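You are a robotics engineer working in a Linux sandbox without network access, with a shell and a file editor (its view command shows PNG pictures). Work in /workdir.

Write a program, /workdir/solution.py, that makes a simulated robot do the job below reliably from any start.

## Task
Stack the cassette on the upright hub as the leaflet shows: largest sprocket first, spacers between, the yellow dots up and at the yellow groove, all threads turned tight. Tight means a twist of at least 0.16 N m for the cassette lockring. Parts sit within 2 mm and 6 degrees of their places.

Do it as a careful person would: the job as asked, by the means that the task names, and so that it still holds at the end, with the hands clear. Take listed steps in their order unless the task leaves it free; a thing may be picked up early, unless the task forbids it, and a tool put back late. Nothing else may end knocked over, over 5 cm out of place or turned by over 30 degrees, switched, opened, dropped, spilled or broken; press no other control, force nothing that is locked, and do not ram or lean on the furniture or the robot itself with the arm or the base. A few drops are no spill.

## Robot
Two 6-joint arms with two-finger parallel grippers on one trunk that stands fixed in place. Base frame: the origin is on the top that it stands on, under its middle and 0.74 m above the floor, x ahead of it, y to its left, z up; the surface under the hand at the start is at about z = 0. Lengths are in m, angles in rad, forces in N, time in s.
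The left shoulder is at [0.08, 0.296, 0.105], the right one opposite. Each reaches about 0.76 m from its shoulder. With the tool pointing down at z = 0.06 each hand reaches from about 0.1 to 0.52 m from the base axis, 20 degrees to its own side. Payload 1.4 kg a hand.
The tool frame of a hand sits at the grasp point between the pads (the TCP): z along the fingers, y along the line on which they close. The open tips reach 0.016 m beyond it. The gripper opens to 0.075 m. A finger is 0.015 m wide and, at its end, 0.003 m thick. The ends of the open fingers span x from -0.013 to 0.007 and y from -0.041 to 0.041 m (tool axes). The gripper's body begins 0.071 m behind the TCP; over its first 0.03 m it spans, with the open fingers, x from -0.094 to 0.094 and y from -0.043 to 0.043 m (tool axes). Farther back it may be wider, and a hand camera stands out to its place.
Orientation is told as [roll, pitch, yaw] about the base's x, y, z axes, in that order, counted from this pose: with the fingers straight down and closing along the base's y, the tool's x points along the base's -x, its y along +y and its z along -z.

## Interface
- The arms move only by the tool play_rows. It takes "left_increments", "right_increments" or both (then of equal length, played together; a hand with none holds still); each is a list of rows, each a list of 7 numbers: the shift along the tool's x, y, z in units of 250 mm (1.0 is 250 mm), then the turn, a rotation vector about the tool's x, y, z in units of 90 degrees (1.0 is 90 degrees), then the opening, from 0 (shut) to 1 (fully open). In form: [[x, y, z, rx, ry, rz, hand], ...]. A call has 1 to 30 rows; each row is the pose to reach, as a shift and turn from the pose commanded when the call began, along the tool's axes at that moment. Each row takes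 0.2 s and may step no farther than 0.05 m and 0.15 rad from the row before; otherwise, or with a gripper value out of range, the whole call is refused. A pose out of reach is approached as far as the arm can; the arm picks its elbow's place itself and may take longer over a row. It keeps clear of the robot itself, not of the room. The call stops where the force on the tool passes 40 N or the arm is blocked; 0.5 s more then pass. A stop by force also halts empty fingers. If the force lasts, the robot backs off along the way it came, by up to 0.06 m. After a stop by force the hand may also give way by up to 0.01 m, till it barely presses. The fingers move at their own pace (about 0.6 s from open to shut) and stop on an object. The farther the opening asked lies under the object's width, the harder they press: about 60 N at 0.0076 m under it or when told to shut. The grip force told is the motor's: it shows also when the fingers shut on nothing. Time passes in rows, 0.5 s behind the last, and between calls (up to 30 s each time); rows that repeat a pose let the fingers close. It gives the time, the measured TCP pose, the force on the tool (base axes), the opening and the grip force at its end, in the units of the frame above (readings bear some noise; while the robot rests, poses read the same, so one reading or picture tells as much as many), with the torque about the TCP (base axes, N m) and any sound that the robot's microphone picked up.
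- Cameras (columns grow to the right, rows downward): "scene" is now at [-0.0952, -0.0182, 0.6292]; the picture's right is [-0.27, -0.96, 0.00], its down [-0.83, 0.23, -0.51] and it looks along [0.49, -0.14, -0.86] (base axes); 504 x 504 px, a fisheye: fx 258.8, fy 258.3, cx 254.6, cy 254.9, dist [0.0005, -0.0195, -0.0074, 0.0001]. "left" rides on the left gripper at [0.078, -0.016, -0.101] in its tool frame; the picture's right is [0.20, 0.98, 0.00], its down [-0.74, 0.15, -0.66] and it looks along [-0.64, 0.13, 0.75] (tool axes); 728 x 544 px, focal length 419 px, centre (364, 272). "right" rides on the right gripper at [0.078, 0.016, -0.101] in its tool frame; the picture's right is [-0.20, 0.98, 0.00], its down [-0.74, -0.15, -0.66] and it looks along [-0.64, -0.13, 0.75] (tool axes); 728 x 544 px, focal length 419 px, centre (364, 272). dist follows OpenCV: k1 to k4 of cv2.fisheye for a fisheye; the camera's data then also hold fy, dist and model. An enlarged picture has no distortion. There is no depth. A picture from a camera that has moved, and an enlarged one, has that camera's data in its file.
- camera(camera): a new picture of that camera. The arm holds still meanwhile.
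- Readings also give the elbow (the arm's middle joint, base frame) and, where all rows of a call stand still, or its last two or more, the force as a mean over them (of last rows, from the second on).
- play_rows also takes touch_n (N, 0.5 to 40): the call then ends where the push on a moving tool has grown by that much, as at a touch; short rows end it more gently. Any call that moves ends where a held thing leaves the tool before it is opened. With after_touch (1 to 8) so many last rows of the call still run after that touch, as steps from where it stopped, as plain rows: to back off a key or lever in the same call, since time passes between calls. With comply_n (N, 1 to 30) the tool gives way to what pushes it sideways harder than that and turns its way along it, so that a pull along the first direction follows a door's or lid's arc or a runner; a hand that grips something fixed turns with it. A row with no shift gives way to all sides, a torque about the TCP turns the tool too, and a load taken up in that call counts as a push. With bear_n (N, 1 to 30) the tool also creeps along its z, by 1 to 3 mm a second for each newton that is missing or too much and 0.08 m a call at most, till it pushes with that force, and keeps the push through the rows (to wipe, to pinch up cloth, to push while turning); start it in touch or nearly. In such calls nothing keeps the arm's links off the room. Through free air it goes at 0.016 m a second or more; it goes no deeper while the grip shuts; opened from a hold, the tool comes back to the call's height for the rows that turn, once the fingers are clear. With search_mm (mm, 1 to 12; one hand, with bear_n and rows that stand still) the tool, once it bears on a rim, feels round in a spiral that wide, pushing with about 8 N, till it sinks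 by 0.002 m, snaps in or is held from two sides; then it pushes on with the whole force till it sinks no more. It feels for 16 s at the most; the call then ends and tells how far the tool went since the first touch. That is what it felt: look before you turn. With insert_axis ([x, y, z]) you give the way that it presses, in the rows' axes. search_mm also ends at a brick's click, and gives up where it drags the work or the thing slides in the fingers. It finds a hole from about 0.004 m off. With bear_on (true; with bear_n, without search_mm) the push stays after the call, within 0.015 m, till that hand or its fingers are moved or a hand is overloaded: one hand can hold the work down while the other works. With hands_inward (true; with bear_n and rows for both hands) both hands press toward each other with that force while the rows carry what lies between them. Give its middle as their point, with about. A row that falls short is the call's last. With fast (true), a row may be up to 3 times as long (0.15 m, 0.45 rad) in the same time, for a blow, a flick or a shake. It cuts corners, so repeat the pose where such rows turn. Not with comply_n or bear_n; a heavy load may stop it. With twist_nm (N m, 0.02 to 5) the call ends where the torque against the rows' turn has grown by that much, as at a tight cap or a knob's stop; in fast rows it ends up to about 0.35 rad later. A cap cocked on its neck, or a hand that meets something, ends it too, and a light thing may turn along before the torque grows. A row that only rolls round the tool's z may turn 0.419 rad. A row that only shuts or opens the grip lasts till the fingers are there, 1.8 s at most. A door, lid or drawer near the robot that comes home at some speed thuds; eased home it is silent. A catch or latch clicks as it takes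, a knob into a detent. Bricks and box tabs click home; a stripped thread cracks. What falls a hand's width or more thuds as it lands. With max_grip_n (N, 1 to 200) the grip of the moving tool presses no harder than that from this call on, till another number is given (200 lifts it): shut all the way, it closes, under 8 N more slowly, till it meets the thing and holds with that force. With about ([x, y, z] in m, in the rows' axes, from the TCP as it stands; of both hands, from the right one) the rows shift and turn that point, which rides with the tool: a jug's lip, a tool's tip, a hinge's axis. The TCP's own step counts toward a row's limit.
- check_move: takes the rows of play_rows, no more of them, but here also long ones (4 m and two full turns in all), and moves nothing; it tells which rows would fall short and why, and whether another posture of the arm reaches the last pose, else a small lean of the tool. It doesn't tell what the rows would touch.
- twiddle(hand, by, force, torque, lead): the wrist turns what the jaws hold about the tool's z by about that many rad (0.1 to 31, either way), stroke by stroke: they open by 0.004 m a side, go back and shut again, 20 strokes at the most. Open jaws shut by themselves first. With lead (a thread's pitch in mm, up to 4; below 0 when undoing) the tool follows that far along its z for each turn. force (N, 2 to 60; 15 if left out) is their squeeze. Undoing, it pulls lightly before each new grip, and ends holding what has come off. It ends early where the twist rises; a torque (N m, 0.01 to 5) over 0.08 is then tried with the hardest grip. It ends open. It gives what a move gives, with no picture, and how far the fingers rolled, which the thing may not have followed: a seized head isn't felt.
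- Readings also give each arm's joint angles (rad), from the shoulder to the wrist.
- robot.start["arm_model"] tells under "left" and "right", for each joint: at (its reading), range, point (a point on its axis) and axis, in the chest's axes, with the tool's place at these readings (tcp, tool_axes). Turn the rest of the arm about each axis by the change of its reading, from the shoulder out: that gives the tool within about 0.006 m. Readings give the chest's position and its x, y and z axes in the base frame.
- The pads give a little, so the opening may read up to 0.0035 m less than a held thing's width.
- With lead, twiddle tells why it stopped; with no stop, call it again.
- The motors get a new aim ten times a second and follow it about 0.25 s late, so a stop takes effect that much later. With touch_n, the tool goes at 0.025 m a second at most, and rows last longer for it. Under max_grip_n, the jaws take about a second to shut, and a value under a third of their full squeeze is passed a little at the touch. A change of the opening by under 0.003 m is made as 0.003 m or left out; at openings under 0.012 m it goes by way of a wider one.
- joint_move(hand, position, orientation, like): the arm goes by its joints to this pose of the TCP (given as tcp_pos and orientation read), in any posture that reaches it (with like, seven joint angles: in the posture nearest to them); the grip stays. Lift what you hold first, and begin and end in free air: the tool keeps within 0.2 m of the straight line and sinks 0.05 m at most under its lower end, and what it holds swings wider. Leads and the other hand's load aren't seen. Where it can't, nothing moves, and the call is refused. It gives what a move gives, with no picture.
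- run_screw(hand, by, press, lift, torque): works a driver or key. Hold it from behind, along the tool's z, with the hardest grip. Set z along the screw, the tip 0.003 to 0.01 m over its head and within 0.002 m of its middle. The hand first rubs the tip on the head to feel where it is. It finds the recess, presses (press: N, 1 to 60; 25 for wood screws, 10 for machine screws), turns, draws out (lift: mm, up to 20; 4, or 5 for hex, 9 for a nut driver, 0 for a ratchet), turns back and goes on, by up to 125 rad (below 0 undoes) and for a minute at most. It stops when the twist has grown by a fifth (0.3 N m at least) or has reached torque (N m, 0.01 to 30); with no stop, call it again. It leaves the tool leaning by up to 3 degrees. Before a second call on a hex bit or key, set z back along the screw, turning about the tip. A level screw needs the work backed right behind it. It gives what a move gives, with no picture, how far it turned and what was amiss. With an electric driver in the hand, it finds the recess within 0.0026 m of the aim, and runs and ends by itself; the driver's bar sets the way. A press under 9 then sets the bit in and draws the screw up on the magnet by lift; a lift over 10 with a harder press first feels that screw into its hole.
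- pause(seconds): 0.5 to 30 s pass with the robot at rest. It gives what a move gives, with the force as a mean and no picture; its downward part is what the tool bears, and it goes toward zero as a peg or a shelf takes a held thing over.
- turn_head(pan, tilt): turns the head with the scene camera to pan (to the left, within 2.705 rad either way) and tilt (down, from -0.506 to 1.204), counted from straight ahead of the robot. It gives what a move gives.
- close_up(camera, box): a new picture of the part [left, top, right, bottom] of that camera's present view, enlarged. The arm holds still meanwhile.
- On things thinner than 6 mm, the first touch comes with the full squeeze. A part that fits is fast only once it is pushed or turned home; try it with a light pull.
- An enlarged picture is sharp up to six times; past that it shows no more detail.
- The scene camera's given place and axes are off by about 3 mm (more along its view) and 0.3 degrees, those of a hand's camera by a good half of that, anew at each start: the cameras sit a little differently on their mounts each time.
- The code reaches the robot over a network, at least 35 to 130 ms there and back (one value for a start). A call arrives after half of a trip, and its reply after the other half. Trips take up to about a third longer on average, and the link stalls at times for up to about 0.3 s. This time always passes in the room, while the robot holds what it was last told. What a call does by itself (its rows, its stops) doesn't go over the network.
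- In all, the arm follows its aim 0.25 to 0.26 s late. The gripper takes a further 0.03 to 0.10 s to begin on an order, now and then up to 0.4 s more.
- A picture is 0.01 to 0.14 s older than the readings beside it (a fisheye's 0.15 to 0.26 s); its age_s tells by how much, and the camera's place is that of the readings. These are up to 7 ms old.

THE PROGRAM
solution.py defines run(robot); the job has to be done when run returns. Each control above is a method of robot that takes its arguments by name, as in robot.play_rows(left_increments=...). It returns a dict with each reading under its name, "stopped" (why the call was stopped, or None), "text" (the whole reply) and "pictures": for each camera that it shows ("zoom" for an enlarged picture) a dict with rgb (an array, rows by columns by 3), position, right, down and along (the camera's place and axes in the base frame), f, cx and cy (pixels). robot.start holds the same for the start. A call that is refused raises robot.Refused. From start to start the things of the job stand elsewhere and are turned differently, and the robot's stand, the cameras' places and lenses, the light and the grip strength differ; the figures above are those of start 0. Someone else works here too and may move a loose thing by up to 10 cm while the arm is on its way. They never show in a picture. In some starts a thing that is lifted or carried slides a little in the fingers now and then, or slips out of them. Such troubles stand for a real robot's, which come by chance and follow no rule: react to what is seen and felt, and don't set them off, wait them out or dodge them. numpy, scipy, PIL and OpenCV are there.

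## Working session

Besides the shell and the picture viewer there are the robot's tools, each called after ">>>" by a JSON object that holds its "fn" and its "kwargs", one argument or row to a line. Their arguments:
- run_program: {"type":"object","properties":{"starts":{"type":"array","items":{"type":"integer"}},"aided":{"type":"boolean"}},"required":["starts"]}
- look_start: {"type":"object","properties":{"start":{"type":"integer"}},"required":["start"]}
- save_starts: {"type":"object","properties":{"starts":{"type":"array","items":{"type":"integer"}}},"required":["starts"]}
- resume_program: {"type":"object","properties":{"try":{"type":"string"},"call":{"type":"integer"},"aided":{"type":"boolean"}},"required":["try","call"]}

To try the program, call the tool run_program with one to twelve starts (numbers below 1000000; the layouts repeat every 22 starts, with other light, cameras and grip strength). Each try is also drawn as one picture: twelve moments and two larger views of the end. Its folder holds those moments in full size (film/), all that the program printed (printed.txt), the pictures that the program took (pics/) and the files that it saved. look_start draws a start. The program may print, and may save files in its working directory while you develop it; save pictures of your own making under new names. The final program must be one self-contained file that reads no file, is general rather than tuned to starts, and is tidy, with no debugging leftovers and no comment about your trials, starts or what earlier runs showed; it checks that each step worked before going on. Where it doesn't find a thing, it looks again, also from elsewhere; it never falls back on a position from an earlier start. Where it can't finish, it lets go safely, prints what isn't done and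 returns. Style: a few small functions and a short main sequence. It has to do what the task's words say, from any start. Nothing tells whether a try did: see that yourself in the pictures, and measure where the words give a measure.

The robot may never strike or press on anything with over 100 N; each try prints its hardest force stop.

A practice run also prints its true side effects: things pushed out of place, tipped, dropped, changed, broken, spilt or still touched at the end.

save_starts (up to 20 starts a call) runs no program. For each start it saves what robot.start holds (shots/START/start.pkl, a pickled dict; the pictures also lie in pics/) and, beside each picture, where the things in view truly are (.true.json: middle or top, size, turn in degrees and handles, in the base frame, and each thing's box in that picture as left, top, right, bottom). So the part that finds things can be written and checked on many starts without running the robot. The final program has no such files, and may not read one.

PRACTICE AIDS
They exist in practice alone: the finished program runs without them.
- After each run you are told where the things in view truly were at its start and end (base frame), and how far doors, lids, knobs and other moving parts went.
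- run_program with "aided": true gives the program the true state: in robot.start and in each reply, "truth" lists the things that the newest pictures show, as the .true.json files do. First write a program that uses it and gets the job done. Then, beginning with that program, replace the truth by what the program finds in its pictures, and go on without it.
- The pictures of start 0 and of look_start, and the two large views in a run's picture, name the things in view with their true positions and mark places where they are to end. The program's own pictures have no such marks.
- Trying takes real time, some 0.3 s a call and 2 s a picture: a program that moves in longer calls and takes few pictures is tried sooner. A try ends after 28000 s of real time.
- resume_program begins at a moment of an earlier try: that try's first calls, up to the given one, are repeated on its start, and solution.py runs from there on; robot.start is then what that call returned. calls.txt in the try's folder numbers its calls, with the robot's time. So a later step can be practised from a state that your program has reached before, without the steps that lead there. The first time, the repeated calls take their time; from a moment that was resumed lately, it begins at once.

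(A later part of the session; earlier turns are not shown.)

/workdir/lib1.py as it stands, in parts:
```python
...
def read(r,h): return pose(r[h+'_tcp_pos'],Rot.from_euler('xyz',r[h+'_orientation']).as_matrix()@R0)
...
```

>>> {"fn": "run_program", "kwargs": {
  "starts": [548,549,550,551,552,553,554,555,556,557]
}}

```text
start 548: the program ran to its end; ended at 1784 s after 919 calls; force stops 0; side effects: none; picture: runs/087_start548/film.png
truly, at the start (base frame, m): thirty six tooth sprocket middle [0.394, 0.154, 0.086], turned 90.0 degrees; thirty two tooth sprocket middle [0.356, 0.155, 0.078], turned 90.0 degrees; twenty eight tooth sprocket middle [0.318, 0.155, 0.07], turned 90.0 degrees; sprocket spacer middle [0.345, -0.272, 0.027], turned -84.0 degrees; twenty four tooth sprocket middle [0.28, 0.155, 0.062], turned 90.0 degrees; sprocket spacer middle [0.353, -0.343, 0.027], turned -84.0 degrees; twenty one tooth sprocket middle [0.241, 0.155, 0.056], turned 90.0 degrees; sprocket spacer middle [0.361, -0.415, 0.027], turned -84.0 degrees; eighteen tooth sprocket middle [0.203, 0.156, 0.05], turned 90.0 degrees; sprocket spacer middle [0.263, -0.172, 0.027], turned -84.0 degrees; sixteen tooth sprocket middle [0.165, 0.156, 0.046], turned 90.0 degrees; sprocket spacer middle [0.271, -0.244, 0.027], turned -84.0 degrees; fourteen tooth sprocket middle [0.179, -0.157, 0.025], turned -84.0 degrees; twelve tooth sprocket middle [0.189, -0.247, 0.025], turned -84.0 degrees; sprocket spacer middle [0.287, -0.387, 0.027], turned -84.0 degrees; eleven tooth sprocket middle [0.199, -0.331, 0.026], turned -84.0 degrees
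truly, at the end (base frame, m): thirty six tooth sprocket middle [0.31, 0.015, 0.126], turned -89.0 degrees; thirty two tooth sprocket middle [0.31, 0.015, 0.13], turned -90.0 degrees; twenty eight tooth sprocket middle [0.31, 0.015, 0.134], turned -90.0 degrees; twenty four tooth sprocket middle [0.31, 0.015, 0.138], turned -90.0 degrees; sprocket spacer middle [0.31, 0.015, 0.155], turned -50.0 degrees; twenty one tooth sprocket middle [0.31, 0.015, 0.142], turned -90.0 degrees; sprocket spacer middle [0.31, 0.015, 0.159], turned -11.0 degrees; eighteen tooth sprocket middle [0.31, 0.015, 0.145], turned -90.0 degrees; sixteen tooth sprocket middle [0.31, 0.015, 0.149], turned -90.0 degrees; fourteen tooth sprocket middle [0.31, 0.015, 0.153], turned -90.0 degrees; twelve tooth sprocket middle [0.31, 0.015, 0.157], turned -90.0 degrees; eleven tooth sprocket middle [0.31, 0.015, 0.161], turned -90.0 degrees; cassette lockring middle [0.31, 0.015, 0.163], turned 80.0 degrees
The cassette is stacked and the lockring is tight.

start 549: the program ran to its end; ended at 1739 s after 902 calls; force stops 0; side effects: none; picture: runs/087_start549/film.png
truly, at the start (base frame, m): thirty six tooth sprocket middle [0.446, 0.13, 0.086], turned 112.0 degrees; sprocket spacer middle [0.341, -0.202, 0.027], turned -77.0 degrees; thirty two tooth sprocket middle [0.411, 0.115, 0.078], turned 112.0 degrees; sprocket spacer middle [0.357, -0.272, 0.027], turned -77.0 degrees; twenty eight tooth sprocket middle [0.375, 0.101, 0.07], turned 112.0 degrees; sprocket spacer middle [0.374, -0.342, 0.027], turned -77.0 degrees; twenty four tooth sprocket middle [0.34, 0.086, 0.062], turned 112.0 degrees; sprocket spacer middle [0.39, -0.412, 0.027], turned -77.0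 degrees; twenty one tooth sprocket middle [0.304, 0.071, 0.056], turned 112.0 degrees; sprocket spacer middle [0.407, -0.482, 0.027], turned -77.0 degrees; eighteen tooth sprocket middle [0.269, 0.057, 0.05], turned 112.0 degrees; sixteen tooth sprocket middle [0.234, 0.043, 0.046], turned 112.0 degrees; fourteen tooth sprocket middle [0.196, -0.248, 0.025], turned -77.0 degrees; sprocket spacer middle [0.314, -0.393, 0.027], turned -77.0 degrees; twelve tooth sprocket middle [0.216, -0.336, 0.025], turned -77.0 degrees; cassette lockring middle [0.255, -0.501, 0.025], turned -77.0 degrees
truly, at the end (base frame, m): thirty six tooth sprocket middle [0.31, -0.085, 0.126], turned -90.0 degrees; thirty two tooth sprocket middle [0.31, -0.085, 0.13], turned -90.0 degrees; twenty eight tooth sprocket middle [0.31, -0.085, 0.134], turned -90.0 degrees; twenty four tooth sprocket middle [0.31, -0.085, 0.138], turned -90.0 degrees; sprocket spacer middle [0.31, -0.085, 0.155], turned -19.0 degrees; twenty one tooth sprocket middle [0.31, -0.085, 0.142], turned -90.0 degrees; sprocket spacer middle [0.31, -0.085, 0.159], turned -20.0 degrees; eighteen tooth sprocket middle [0.31, -0.085, 0.145], turned -90.0 degrees; sixteen tooth sprocket middle [0.31, -0.085, 0.149], turned -90.0 degrees; fourteen tooth sprocket middle [0.31, -0.085, 0.153], turned -90.0 degrees; twelve tooth sprocket middle [0.31, -0.085, 0.157], turned -90.0 degrees; eleven tooth sprocket middle [0.31, -0.085, 0.161], turned -90.0 degrees; cassette lockring middle [0.31, -0.085, 0.163], turned 61.0 degrees
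The cassette is stacked and the lockring is tight.

start 550: the program ran to its end; ended at 1722 s after 868 calls; force stops 0; side effects: none; picture: runs/087_start550/film.png
truly, at the start (base frame, m): thirty six tooth sprocket middle [0.486, 0.287, 0.086], turned 95.0 degrees; thirty two tooth sprocket middle [0.448, 0.283, 0.078], turned 95.0 degrees; sprocket spacer middle [0.42, -0.158, 0.027], turned -95.0 degrees; twenty eight tooth sprocket middle [0.41, 0.28, 0.07], turned 95.0 degrees; sprocket spacer middle [0.414, -0.229, 0.027], turned -95.0 degrees; twenty four tooth sprocket middle [0.372, 0.277, 0.062], turned 95.0 degrees; sprocket spacer middle [0.408, -0.301, 0.027], turned -95.0 degrees; twenty one tooth sprocket middle [0.333, 0.274, 0.056], turned 95.0 degrees; sprocket spacer middle [0.402, -0.373, 0.027], turned -95.0 degrees; eighteen tooth sprocket middle [0.295, 0.27, 0.05], turned 95.0 degrees; sixteen tooth sprocket middle [0.257, 0.267, 0.046], turned 95.0 degrees; fourteen tooth sprocket middle [0.273, -0.086, 0.025], turned -95.0 degrees; sprocket spacer middle [0.341, -0.26, 0.027], turned -95.0 degrees; twelve tooth sprocket middle [0.266, -0.175, 0.025], turned -95.0 degrees; sprocket spacer middle [0.335, -0.331, 0.027], turned -95.0 degrees; eleven tooth sprocket middle [0.259, -0.26, 0.026], turned -95.0 degrees
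truly, at the end (base frame, m): thirty six tooth sprocket middle [0.31, 0.065, 0.126], turned -91.0 degrees; thirty two tooth sprocket middle [0.31, 0.065, 0.13], turned -91.0 degrees; twenty eight tooth sprocket middle [0.31, 0.065, 0.134], turned -90.0 degrees; twenty four tooth sprocket middle [0.31, 0.065, 0.138], turned -90.0 degrees; sprocket spacer middle [0.31, 0.065, 0.155], turned -30.0 degrees; twenty one tooth sprocket middle [0.31, 0.065, 0.142], turned -90.0 degrees; sprocket spacer middle [0.31, 0.065, 0.159], turned -19.0 degrees; eighteen tooth sprocket middle [0.31, 0.065, 0.145], turned -90.0 degrees; sixteen tooth sprocket middle [0.31, 0.065, 0.149], turned -90.0 degrees; fourteen tooth sprocket middle [0.31, 0.065, 0.153], turned -90.0 degrees; twelve tooth sprocket middle [0.31, 0.065, 0.157], turned -90.0 degrees; eleven tooth sprocket middle [0.31, 0.065, 0.161], turned -90.0 degrees; cassette lockring middle [0.31, 0.065, 0.163], turned 42.0 degrees
The cassette is stacked and the lockring is tight.

start 551: the program ran to its end; ended at 1953 s after 1058 calls; force stops 0; side effects: none; picture: runs/087_start551/film.png
truly, at the start (base frame, m): thirty six tooth sprocket middle [0.319, -0.04, 0.086], turned 94.0 degrees; thirty two tooth sprocket middle [0.281, -0.043, 0.078], turned 94.0 degrees; twenty eight tooth sprocket middle [0.243, -0.046, 0.07], turned 94.0 degrees; sprocket spacer middle [0.35, -0.448, 0.027], turned -81.0 degrees; twenty four tooth sprocket middle [0.204, -0.049, 0.062], turned 94.0 degrees; twenty one tooth sprocket middle [0.166, -0.052, 0.056], turned 94.0 degrees; sprocket spacer middle [0.372, -0.59, 0.027], turned -81.0 degrees; eighteen tooth sprocket middle [0.128, -0.055, 0.05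], turned 94.0 degrees; sixteen tooth sprocket middle [0.09, -0.058, 0.046], turned 94.0 degrees; sprocket spacer middle [0.276, -0.423, 0.027], turned -81.0 degrees; fourteen tooth sprocket middle [0.18, -0.34, 0.025], turned -81.0 degrees; sprocket spacer middle [0.286, -0.494, 0.027], turned -81.0 degrees; twelve tooth sprocket middle [0.194, -0.429, 0.025], turned -81.0 degrees; sprocket spacer middle [0.297, -0.565, 0.027], turned -81.0 degrees; eleven tooth sprocket middle [0.206, -0.513, 0.026], turned -81.0 degrees; cassette lockring middle [0.219, -0.597, 0.025], turned -81.0 degrees
truly, at the end (base frame, m): thirty six tooth sprocket middle [0.31, -0.185, 0.126], turned -90.0 degrees; thirty two tooth sprocket middle [0.31, -0.185, 0.13], turned -90.0 degrees; twenty eight tooth sprocket middle [0.31, -0.185, 0.134], turned -90.0 degrees; twenty four tooth sprocket middle [0.31, -0.185, 0.138], turned -90.0 degrees; sprocket spacer middle [0.31, -0.185, 0.155], turned -30.0 degrees; twenty one tooth sprocket middle [0.31, -0.185, 0.142], turned -90.0 degrees; sprocket spacer middle [0.31, -0.185, 0.159], turned -30.0 degrees; eighteen tooth sprocket middle [0.31, -0.185, 0.145], turned -90.0 degrees; sixteen tooth sprocket middle [0.31, -0.185, 0.149], turned -90.0 degrees; fourteen tooth sprocket middle [0.31, -0.185, 0.153], turned -90.0 degrees; twelve tooth sprocket middle [0.31, -0.185, 0.157], turned -90.0 degrees; eleven tooth sprocket middle [0.31, -0.185, 0.161], turned -90.0 degrees; cassette lockring middle [0.31, -0.185, 0.163], turned 61.0 degrees
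The cassette is stacked and the lockring is tight.

start 552: the program ran to its end; ended at 1757 s after 905 calls; force stops 0; side effects: none; picture: runs/087_start552/film.png
truly, at the start (base frame, m): thirty six tooth sprocket middle [0.444, 0.132, 0.086], turned 73.0 degrees; sprocket spacer middle [0.383, -0.167, 0.027], turned -100.0 degrees; thirty two tooth sprocket middle [0.407, 0.143, 0.078], turned 73.0 degrees; sprocket spacer middle [0.371, -0.238, 0.027], turned -100.0 degrees; twenty eight tooth sprocket middle [0.371, 0.154, 0.07], turned 73.0 degrees; sprocket spacer middle [0.359, -0.309, 0.027], turned -100.0 degrees; twenty four tooth sprocket middle [0.334, 0.165, 0.062], turned 73.0 degrees; sprocket spacer middle [0.346, -0.38, 0.027], turned -100.0 degrees; twenty one tooth sprocket middle [0.297, 0.177, 0.056], turned 73.0 degrees; sprocket spacer middle [0.334, -0.451, 0.027], turned -100.0 degrees; eighteen tooth sprocket middle [0.261, 0.188, 0.05], turned 73.0 degrees; sixteen tooth sprocket middle [0.224, 0.199, 0.046], turned 73.0 degrees; fourteen tooth sprocket middle [0.232, -0.153, 0.025], turned -100.0 degrees; twelve tooth sprocket middle [0.216, -0.241, 0.025], turned -100.0 degrees; eleven tooth sprocket middle [0.202, -0.325, 0.026], turned -100.0 degrees; amber reflector middle [0.35, 0.423, 0.039], turned -90.0 degrees
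truly, at the end (base frame, m): thirty six tooth sprocket middle [0.31, 0.015, 0.126], turned -90.0 degrees; thirty two tooth sprocket middle [0.31, 0.015, 0.13], turned -90.0 degrees; twenty eight tooth sprocket middle [0.31, 0.015, 0.134], turned -90.0 degrees; twenty four tooth sprocket middle [0.31, 0.015, 0.138], turned -90.0 degrees; sprocket spacer middle [0.31, 0.015, 0.155], turned -52.0 degrees; twenty one tooth sprocket middle [0.31, 0.015, 0.142], turned -91.0 degrees; sprocket spacer middle [0.31, 0.015, 0.159], turned -20.0 degrees; eighteen tooth sprocket middle [0.31, 0.015, 0.145], turned -90.0 degrees; sixteen tooth sprocket middle [0.31, 0.015, 0.149], turned -90.0 degrees; fourteen tooth sprocket middle [0.31, 0.015, 0.153], turned -90.0 degrees; twelve tooth sprocket middle [0.31, 0.015, 0.157], turned -90.0 degrees; eleven tooth sprocket middle [0.31, 0.015, 0.161], turned -90.0 degrees; cassette lockring middle [0.31, 0.015, 0.163], turned 59.0 degrees
The cassette is stacked and the lockring is tight.

start 553: the program ran to its end; ended at 1726 s after 845 calls; force stops 0; side effects: none; picture: runs/087_start553/film.png
truly, at the start (base frame, m): thirty six tooth sprocket middle [0.368, 0.136, 0.086], turned 73.0 degrees; sprocket spacer middle [0.386, -0.167, 0.027], turned -92.0 degrees; thirty two tooth sprocket middle [0.331, 0.147, 0.078], turned 73.0 degrees; sprocket spacer middle [0.384, -0.239, 0.027], turned -92.0 degrees; twenty eight tooth sprocket middle [0.295, 0.159, 0.07], turned 73.0 degrees; sprocket spacer middle [0.381, -0.311, 0.027], turned -92.0 degrees; twenty four tooth sprocket middle [0.258, 0.17, 0.062], turned 73.0 degrees; sprocket spacer middle [0.379, -0.383, 0.027], turned -92.0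 degrees; twenty one tooth sprocket middle [0.221, 0.181, 0.056], turned 73.0 degrees; sprocket spacer middle [0.377, -0.455, 0.027], turned -92.0 degrees; eighteen tooth sprocket middle [0.185, 0.192, 0.05], turned 73.0 degrees; sixteen tooth sprocket middle [0.148, 0.203, 0.046], turned 73.0 degrees; fourteen tooth sprocket middle [0.234, -0.174, 0.025], turned -92.0 degrees; twelve tooth sprocket middle [0.231, -0.264, 0.025], turned -92.0 degrees; sprocket spacer middle [0.308, -0.417, 0.027], turned -92.0 degrees; red pedal body middle [0.375, 0.425, 0.06], turned -90.0 degrees
truly, at the end (base frame, m): thirty six tooth sprocket middle [0.26, -0.035, 0.126], turned -89.0 degrees; thirty two tooth sprocket middle [0.26, -0.035, 0.13], turned -90.0 degrees; twenty eight tooth sprocket middle [0.26, -0.035, 0.134], turned -90.0 degrees; twenty four tooth sprocket middle [0.26, -0.035, 0.138], turned -90.0 degrees; sprocket spacer middle [0.26, -0.035, 0.155], turned -30.0 degrees; twenty one tooth sprocket middle [0.26, -0.035, 0.142], turned -90.0 degrees; sprocket spacer middle [0.26, -0.035, 0.159], turned -60.0 degrees; eighteen tooth sprocket middle [0.26, -0.035, 0.145], turned -90.0 degrees; sixteen tooth sprocket middle [0.26, -0.035, 0.149], turned -90.0 degrees; fourteen tooth sprocket middle [0.26, -0.035, 0.153], turned -90.0 degrees; twelve tooth sprocket middle [0.26, -0.035, 0.157], turned -90.0 degrees; eleven tooth sprocket middle [0.26, -0.035, 0.161], turned -90.0 degrees; cassette lockring middle [0.26, -0.035, 0.163], turned 71.0 degrees
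The cassette is stacked and the lockring is tight.

start 554: the program ran to its end; ended at 1665 s after 884 calls; force stops 0; side effects: none; picture: runs/087_start554/film.png
truly, at the start (base frame, m): thirty six tooth sprocket middle [0.39, -0.043, 0.086], turned 59.0 degrees; sprocket spacer middle [0.343, -0.355, 0.027], turned -92.0 degrees; thirty two tooth sprocket middle [0.357, -0.023, 0.078], turned 59.0 degrees; twenty eight tooth sprocket middle [0.324, -0.003, 0.07], turned 59.0 degrees; sprocket spacer middle [0.337, -0.499, 0.027], turned -92.0 degrees; twenty four tooth sprocket middle [0.291, 0.016, 0.062], turned 59.0 degrees; sprocket spacer middle [0.334, -0.571, 0.027], turned -92.0 degrees; twenty one tooth sprocket middle [0.258, 0.036, 0.056], turned 59.0 degrees; sprocket spacer middle [0.332, -0.643, 0.027], turned -92.0 degrees; eighteen tooth sprocket middle [0.225, 0.056, 0.05], turned 59.0 degrees; sprocket spacer middle [0.272, -0.388, 0.027], turned -92.0 degrees; sixteen tooth sprocket middle [0.193, 0.075, 0.046], turned 59.0 degrees; sprocket spacer middle [0.269, -0.46, 0.027], turned -92.0 degrees; fourteen tooth sprocket middle [0.191, -0.361, 0.025], turned -92.0 degrees; sprocket spacer middle [0.266, -0.532, 0.027], turned -92.0 degrees; twelve tooth sprocket middle [0.187, -0.451, 0.025], turned -92.0 degrees
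truly, at the end (base frame, m): thirty six tooth sprocket middle [0.31, -0.185, 0.126], turned -91.0 degrees; thirty two tooth sprocket middle [0.31, -0.185, 0.13], turned -90.0 degrees; twenty eight tooth sprocket middle [0.31, -0.185, 0.134], turned -90.0 degrees; twenty four tooth sprocket middle [0.31, -0.185, 0.138], turned -90.0 degrees; sprocket spacer middle [0.31, -0.185, 0.155], turned -41.0 degrees; twenty one tooth sprocket middle [0.31, -0.185, 0.142], turned -90.0 degrees; sprocket spacer middle [0.31, -0.185, 0.159], turned -50.0 degrees; eighteen tooth sprocket middle [0.31, -0.185, 0.145], turned -90.0 degrees; sixteen tooth sprocket middle [0.31, -0.185, 0.149], turned -90.0 degrees; fourteen tooth sprocket middle [0.31, -0.185, 0.153], turned -90.0 degrees; twelve tooth sprocket middle [0.31, -0.185, 0.157], turned -90.0 degrees; eleven tooth sprocket middle [0.31, -0.185, 0.161], turned -90.0 degrees; cassette lockring middle [0.31, -0.185, 0.163], turned 51.0 degrees
The cassette is stacked and the lockring is tight.

start 555: the program ran to its end; ended at 1152 s after 617 calls; force stops 0; side effects: none; picture: runs/087_start555/film.png
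truly, at the start (base frame, m): thirty six tooth sprocket middle [0.415, 0.208, 0.086], turned 118.0 degrees; sprocket spacer middle [0.354, -0.196, 0.027], turned -84.0 degrees; thirty two tooth sprocket middle [0.381, 0.19, 0.078], turned 118.0 degrees; sprocket spacer middle [0.361, -0.268, 0.027], turned -84.0 degrees; twenty eight tooth sprocket middle [0.347, 0.172, 0.07], turned 118.0 degrees; sprocket spacer middle [0.368, -0.339, 0.027], turned -84.0 degrees; twenty four tooth sprocket middle [0.314, 0.154, 0.062], turned 118.0 degrees; sprocket spacer middle [0.375, -0.411, 0.027], turned -84.0 degrees; twenty one tooth sprocket middle [0.279, 0.136, 0.056], turned 118.0 degrees; sprocket spacer middle [0.382, -0.483, 0.027], turned -84.0 degrees; eighteen tooth sprocket middle [0.246, 0.118, 0.05], turned 118.0 degrees; sixteen tooth sprocket middle [0.212, 0.1, 0.046], turned 118.0 degrees; fourteen tooth sprocket middle [0.204, -0.223, 0.025], turned -84.0 degrees; twelve tooth sprocket middle [0.213, -0.312, 0.025], turned -84.0 degrees; sprocket spacer middle [0.309, -0.454, 0.027], turned -84.0 degrees; cassette lockring middle [0.23, -0.482, 0.025], turned -84.0 degrees
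truly, at the end (base frame, m): thirty six tooth sprocket middle [0.31, -0.085, 0.126], turned -89.0 degrees; thirty two tooth sprocket middle [0.31, -0.085, 0.13], turned -90.0 degrees; twenty eight tooth sprocket middle [0.31, -0.085, 0.134], turned -91.0 degrees; sprocket spacer middle [0.381, -0.34, 0.025], turned -76.0 degrees; twenty four tooth sprocket middle [0.31, -0.085, 0.138], turned -90.0 degrees; sprocket spacer middle [0.397, -0.414, 0.027], turned -71.0 degrees; twenty one tooth sprocket middle [0.31, -0.085, 0.142], turned -90.0 degrees; sprocket spacer middle [0.42, -0.482, 0.027], turned -71.0 degrees; eighteen tooth sprocket middle [0.31, -0.085, 0.145], turned -90.0 degrees; sixteen tooth sprocket middle [0.31, -0.085, 0.149], turned -90.0 degrees; fourteen tooth sprocket middle [0.19, -0.267, 0.025], turned -71.0 degrees; twelve tooth sprocket middle [0.218, -0.353, 0.025], turned -72.0 degrees; eleven tooth sprocket middle [0.245, -0.434, 0.026], turned -72.0 degrees; cassette lockring middle [0.271, -0.515, 0.025], turned -72.0 degrees; spacer board middle [0.299, -0.37, 0.015], turned -72.0 degrees; cassette leaflet middle [0.549, -0.241, 0.133], turned -90.0 degrees
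Stopped: no hand can pick up spacer 7. Not done: spacer 7 and all that comes after it.

start 556: the program ran to its end; ended at 1673 s after 843 calls; force stops 0; side effects: none; picture: runs/087_start556/film.png
truly, at the start (base frame, m): thirty six tooth sprocket middle [0.327, 0.131, 0.086], turned 94.0 degrees; sprocket spacer middle [0.39, -0.234, 0.027], turned -81.0 degrees; thirty two tooth sprocket middle [0.289, 0.128, 0.078], turned 94.0 degrees; sprocket spacer middle [0.401, -0.305, 0.027], turned -81.0 degrees; twenty eight tooth sprocket middle [0.251, 0.125, 0.07], turned 94.0 degrees; sprocket spacer middle [0.413, -0.376, 0.027], turned -81.0 degrees; twenty four tooth sprocket middle [0.212, 0.122, 0.062], turned 94.0 degrees; sprocket spacer middle [0.424, -0.447, 0.027], turned -81.0 degrees; twenty one tooth sprocket middle [0.174, 0.12, 0.056], turned 94.0 degrees; sprocket spacer middle [0.435, -0.518, 0.027], turned -81.0 degrees; eighteen tooth sprocket middle [0.136, 0.117, 0.05], turned 94.0 degrees; sprocket spacer middle [0.326, -0.28, 0.027], turned -81.0 degrees; sixteen tooth sprocket middle [0.098, 0.114, 0.046], turned 94.0 degrees; sprocket spacer middle [0.338, -0.351, 0.027], turned -81.0 degrees; fourteen tooth sprocket middle [0.242, -0.27, 0.025], turned -81.0 degrees; sprocket spacer middle [0.349, -0.423, 0.027], turned -81.0 degrees
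truly, at the end (base frame, m): thirty six tooth sprocket middle [0.31, -0.085, 0.126], turned -89.0 degrees; thirty two tooth sprocket middle [0.31, -0.085, 0.13], turned -90.0 degrees; twenty eight tooth sprocket middle [0.31, -0.085, 0.134], turned -90.0 degrees; twenty four tooth sprocket middle [0.31, -0.085, 0.138], turned -91.0 degrees; sprocket spacer middle [0.31, -0.085, 0.155], turned -19.0 degrees; twenty one tooth sprocket middle [0.31, -0.085, 0.142], turned -91.0 degrees; sprocket spacer middle [0.31, -0.085, 0.159], turned -19.0 degrees; eighteen tooth sprocket middle [0.31, -0.085, 0.145], turned -91.0 degrees; sixteen tooth sprocket middle [0.31, -0.085, 0.149], turned -91.0 degrees; fourteen tooth sprocket middle [0.31, -0.085, 0.153], turned -90.0 degrees; twelve tooth sprocket middle [0.31, -0.085, 0.157], turned -90.0 degrees; eleven tooth sprocket middle [0.31, -0.085, 0.161], turned -90.0 degrees; cassette lockring middle [0.31, -0.085, 0.163], turned 71.0 degrees
The cassette is stacked and the lockring is tight.

start 557: the program ran to its end; ended at 1689 s after 854 calls; force stops 0; side effects: none; picture: runs/087_start557/film.png
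truly, at the start (base frame, m): thirty six tooth sprocket middle [0.424, 0.043, 0.086], turned 102.0 degrees; sprocket spacer middle [0.34, -0.311, 0.027], turned -91.0 degrees; thirty two tooth sprocket middle [0.387, 0.035, 0.078], turned 102.0 degrees; sprocket spacer middle [0.339, -0.383, 0.027], turned -91.0 degrees; twenty eight tooth sprocket middle [0.349, 0.027, 0.07], turned 102.0 degrees; sprocket spacer middle [0.338, -0.455, 0.027], turned -91.0 degrees; twenty four tooth sprocket middle [0.312, 0.019, 0.062], turned 102.0 degrees; twenty one tooth sprocket middle [0.274, 0.011, 0.056], turned 102.0 degrees; sprocket spacer middle [0.336, -0.599, 0.027], turned -91.0 degrees; eighteen tooth sprocket middle [0.237, 0.003, 0.05], turned 102.0 degrees; sprocket spacer middle [0.27, -0.346, 0.027], turned -91.0 degrees; sixteen tooth sprocket middle [0.2, -0.005, 0.046], turned 102.0 degrees; fourteen tooth sprocket middle [0.188, -0.321, 0.025], turned -91.0 degrees; sprocket spacer middle [0.267, -0.562, 0.027], turned -91.0 degrees; eleven tooth sprocket middle [0.186, -0.496, 0.026], turned -91.0 degrees; cassette lockring middle [0.184, -0.581, 0.025], turned -91.0 degrees
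truly, at the end (base frame, m): thirty six tooth sprocket middle [0.31, -0.185, 0.126], turned -90.0 degrees; thirty two tooth sprocket middle [0.31, -0.185, 0.13], turned -90.0 degrees; twenty eight tooth sprocket middle [0.31, -0.185, 0.134], turned -90.0 degrees; twenty four tooth sprocket middle [0.31, -0.185, 0.138], turned -90.0 degrees; sprocket spacer middle [0.31, -0.185, 0.155], turned -29.0 degrees; twenty one tooth sprocket middle [0.31, -0.185, 0.142], turned -90.0 degrees; sprocket spacer middle [0.31, -0.185, 0.159], turned -29.0 degrees; eighteen tooth sprocket middle [0.31, -0.185, 0.145], turned -90.0 degrees; sixteen tooth sprocket middle [0.31, -0.185, 0.149], turned -90.0 degrees; fourteen tooth sprocket middle [0.31, -0.185, 0.153], turned -90.0 degrees; twelve tooth sprocket middle [0.31, -0.185, 0.157], turned -90.0 degrees; eleven tooth sprocket middle [0.31, -0.185, 0.161], turned -90.0 degrees; cassette lockring middle [0.31, -0.185, 0.163], turned 52.0 degrees
The cassette is stacked and the lockring is tight.
```

```bash
cd /workdir; cmp solution.py tmp/main_087.py && echo same; wc -l solution.py; python3 -c "import ast;ast.parse(open('solution.py').read());print('parses')"; grep -n "open(\|np.load\|imread\|truth" solution.py | head; ls runs | tail -12; echo ---555; tail -30 runs/087_start555/printed.txt; echo ---551; tail -20 runs/087_start551/printed.txt; for s in 548 549 550 551 552 553 554 555 556 557; do echo $s $(wc -l < runs/087_start$s/calls.txt) $(grep -ci "left the tool\|leaves the tool\|slip\|thud" runs/087_start$s/calls.txt); done
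```

```text
same
1992 solution.py
parses
085_start539
086_start539
087_start548
087_start549
087_start550
087_start551
087_start552
087_start553
087_start554
087_start555
087_start556
087_start557
---555
Stopped: no hand can pick up spacer 7. Not done: spacer 7 and all that comes after it.
---551
The cassette is stacked and the lockring is tight.
548 919 0
549 902 0
550 868 0
551 1058 0
552 905 0
553 845 0
554 884 0
555 617 0
556 843 0
557 854 0
```

View /workdir/runs/087_start555/film.png

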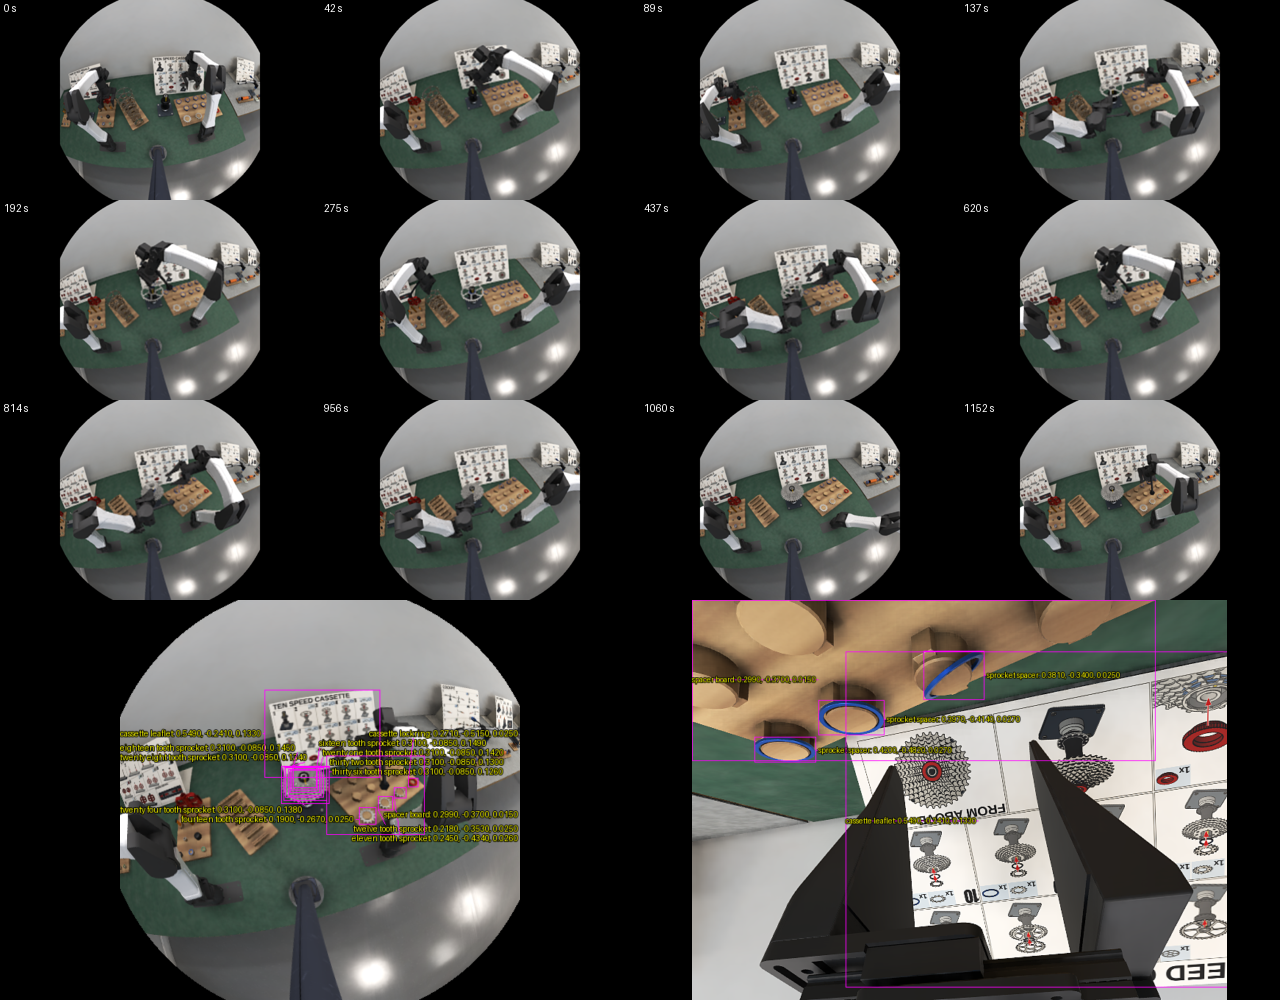

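```bash
cd /workdir; ls runs/087_start551 | head; head -5 runs/087_start551/calls.txt | cut -c1-260; echo; for s in 548 549 550 551 552 553 554 555 556 557; do echo "== $s"; grep -oiE "stopped.{0,60}" runs/087_start$s/calls.txt | sed 's/[0-9.]\+/N/g' | sort | uniq -c | sort -rn | head -6; done; echo; tail -45 runs/087_start555/calls.txt | cut -c1-170
```

```text
calls.txt
film
film.png
pics
printed.txt
solution.py
1 0.2 s camera
2 2.5 s play_rows
3 2.6 s camera
4 2.9 s camera
5 5.2 s play_rows

== 548
== 549
== 550
== 551
== 552
== 553
== 554
== 555
== 556
== 557

573 1096.9 s close_up
574 1097.3 s close_up
575 1097.4 s close_up
576 1097.6 s close_up
577 1097.8 s close_up
578 1097.9 s close_up
579 1098.0 s close_up
580 1107.6 s play_rows
581 1110.0 s play_rows
582 1110.0 s close_up
583 1114.1 s play_rows
584 1115.1 s play_rows
585 1116.5 s play_rows
586 1123.8 s play_rows
587 1126.4 s play_rows
588 1127.4 s turn_head
589 1128.5 s pause
590 1128.6 s camera
591 1129.5 s close_up
592 1129.6 s close_up
593 1129.8 s close_up
594 1129.9 s close_up
595 1130.1 s close_up
596 1130.2 s close_up
597 1130.4 s close_up
598 1130.5 s close_up
599 1130.7 s close_up
600 1130.8 s close_up
601 1131.0 s close_up
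602 1131.1 s close_up
603 1131.3 s close_up
604 1131.4 s close_up
605 1131.5 s close_up
606 1131.7 s close_up
607 1131.8 s close_up
608 1132.0 s close_up
609 1132.1 s close_up
610 1132.3 s close_up
611 1132.4 s close_up
612 1142.1 s play_rows
613 1144.8 s play_rows
614 1144.8 s close_up
615 1149.1 s play_rows
616 1150.2 s play_rows
617 1151.6 s play_rows
```

View /workdir/runs/087_start551/film.png

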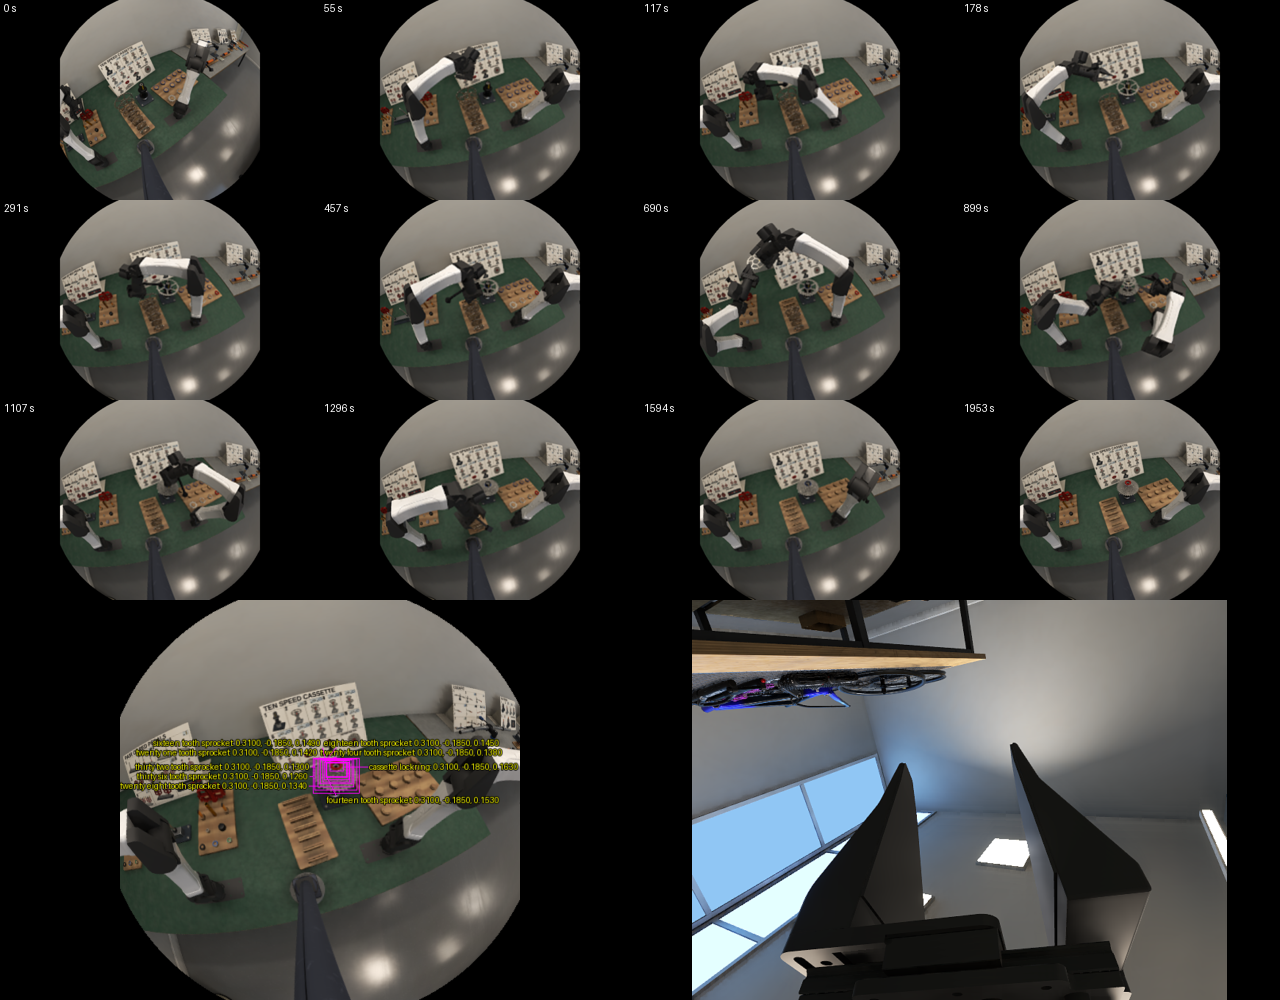

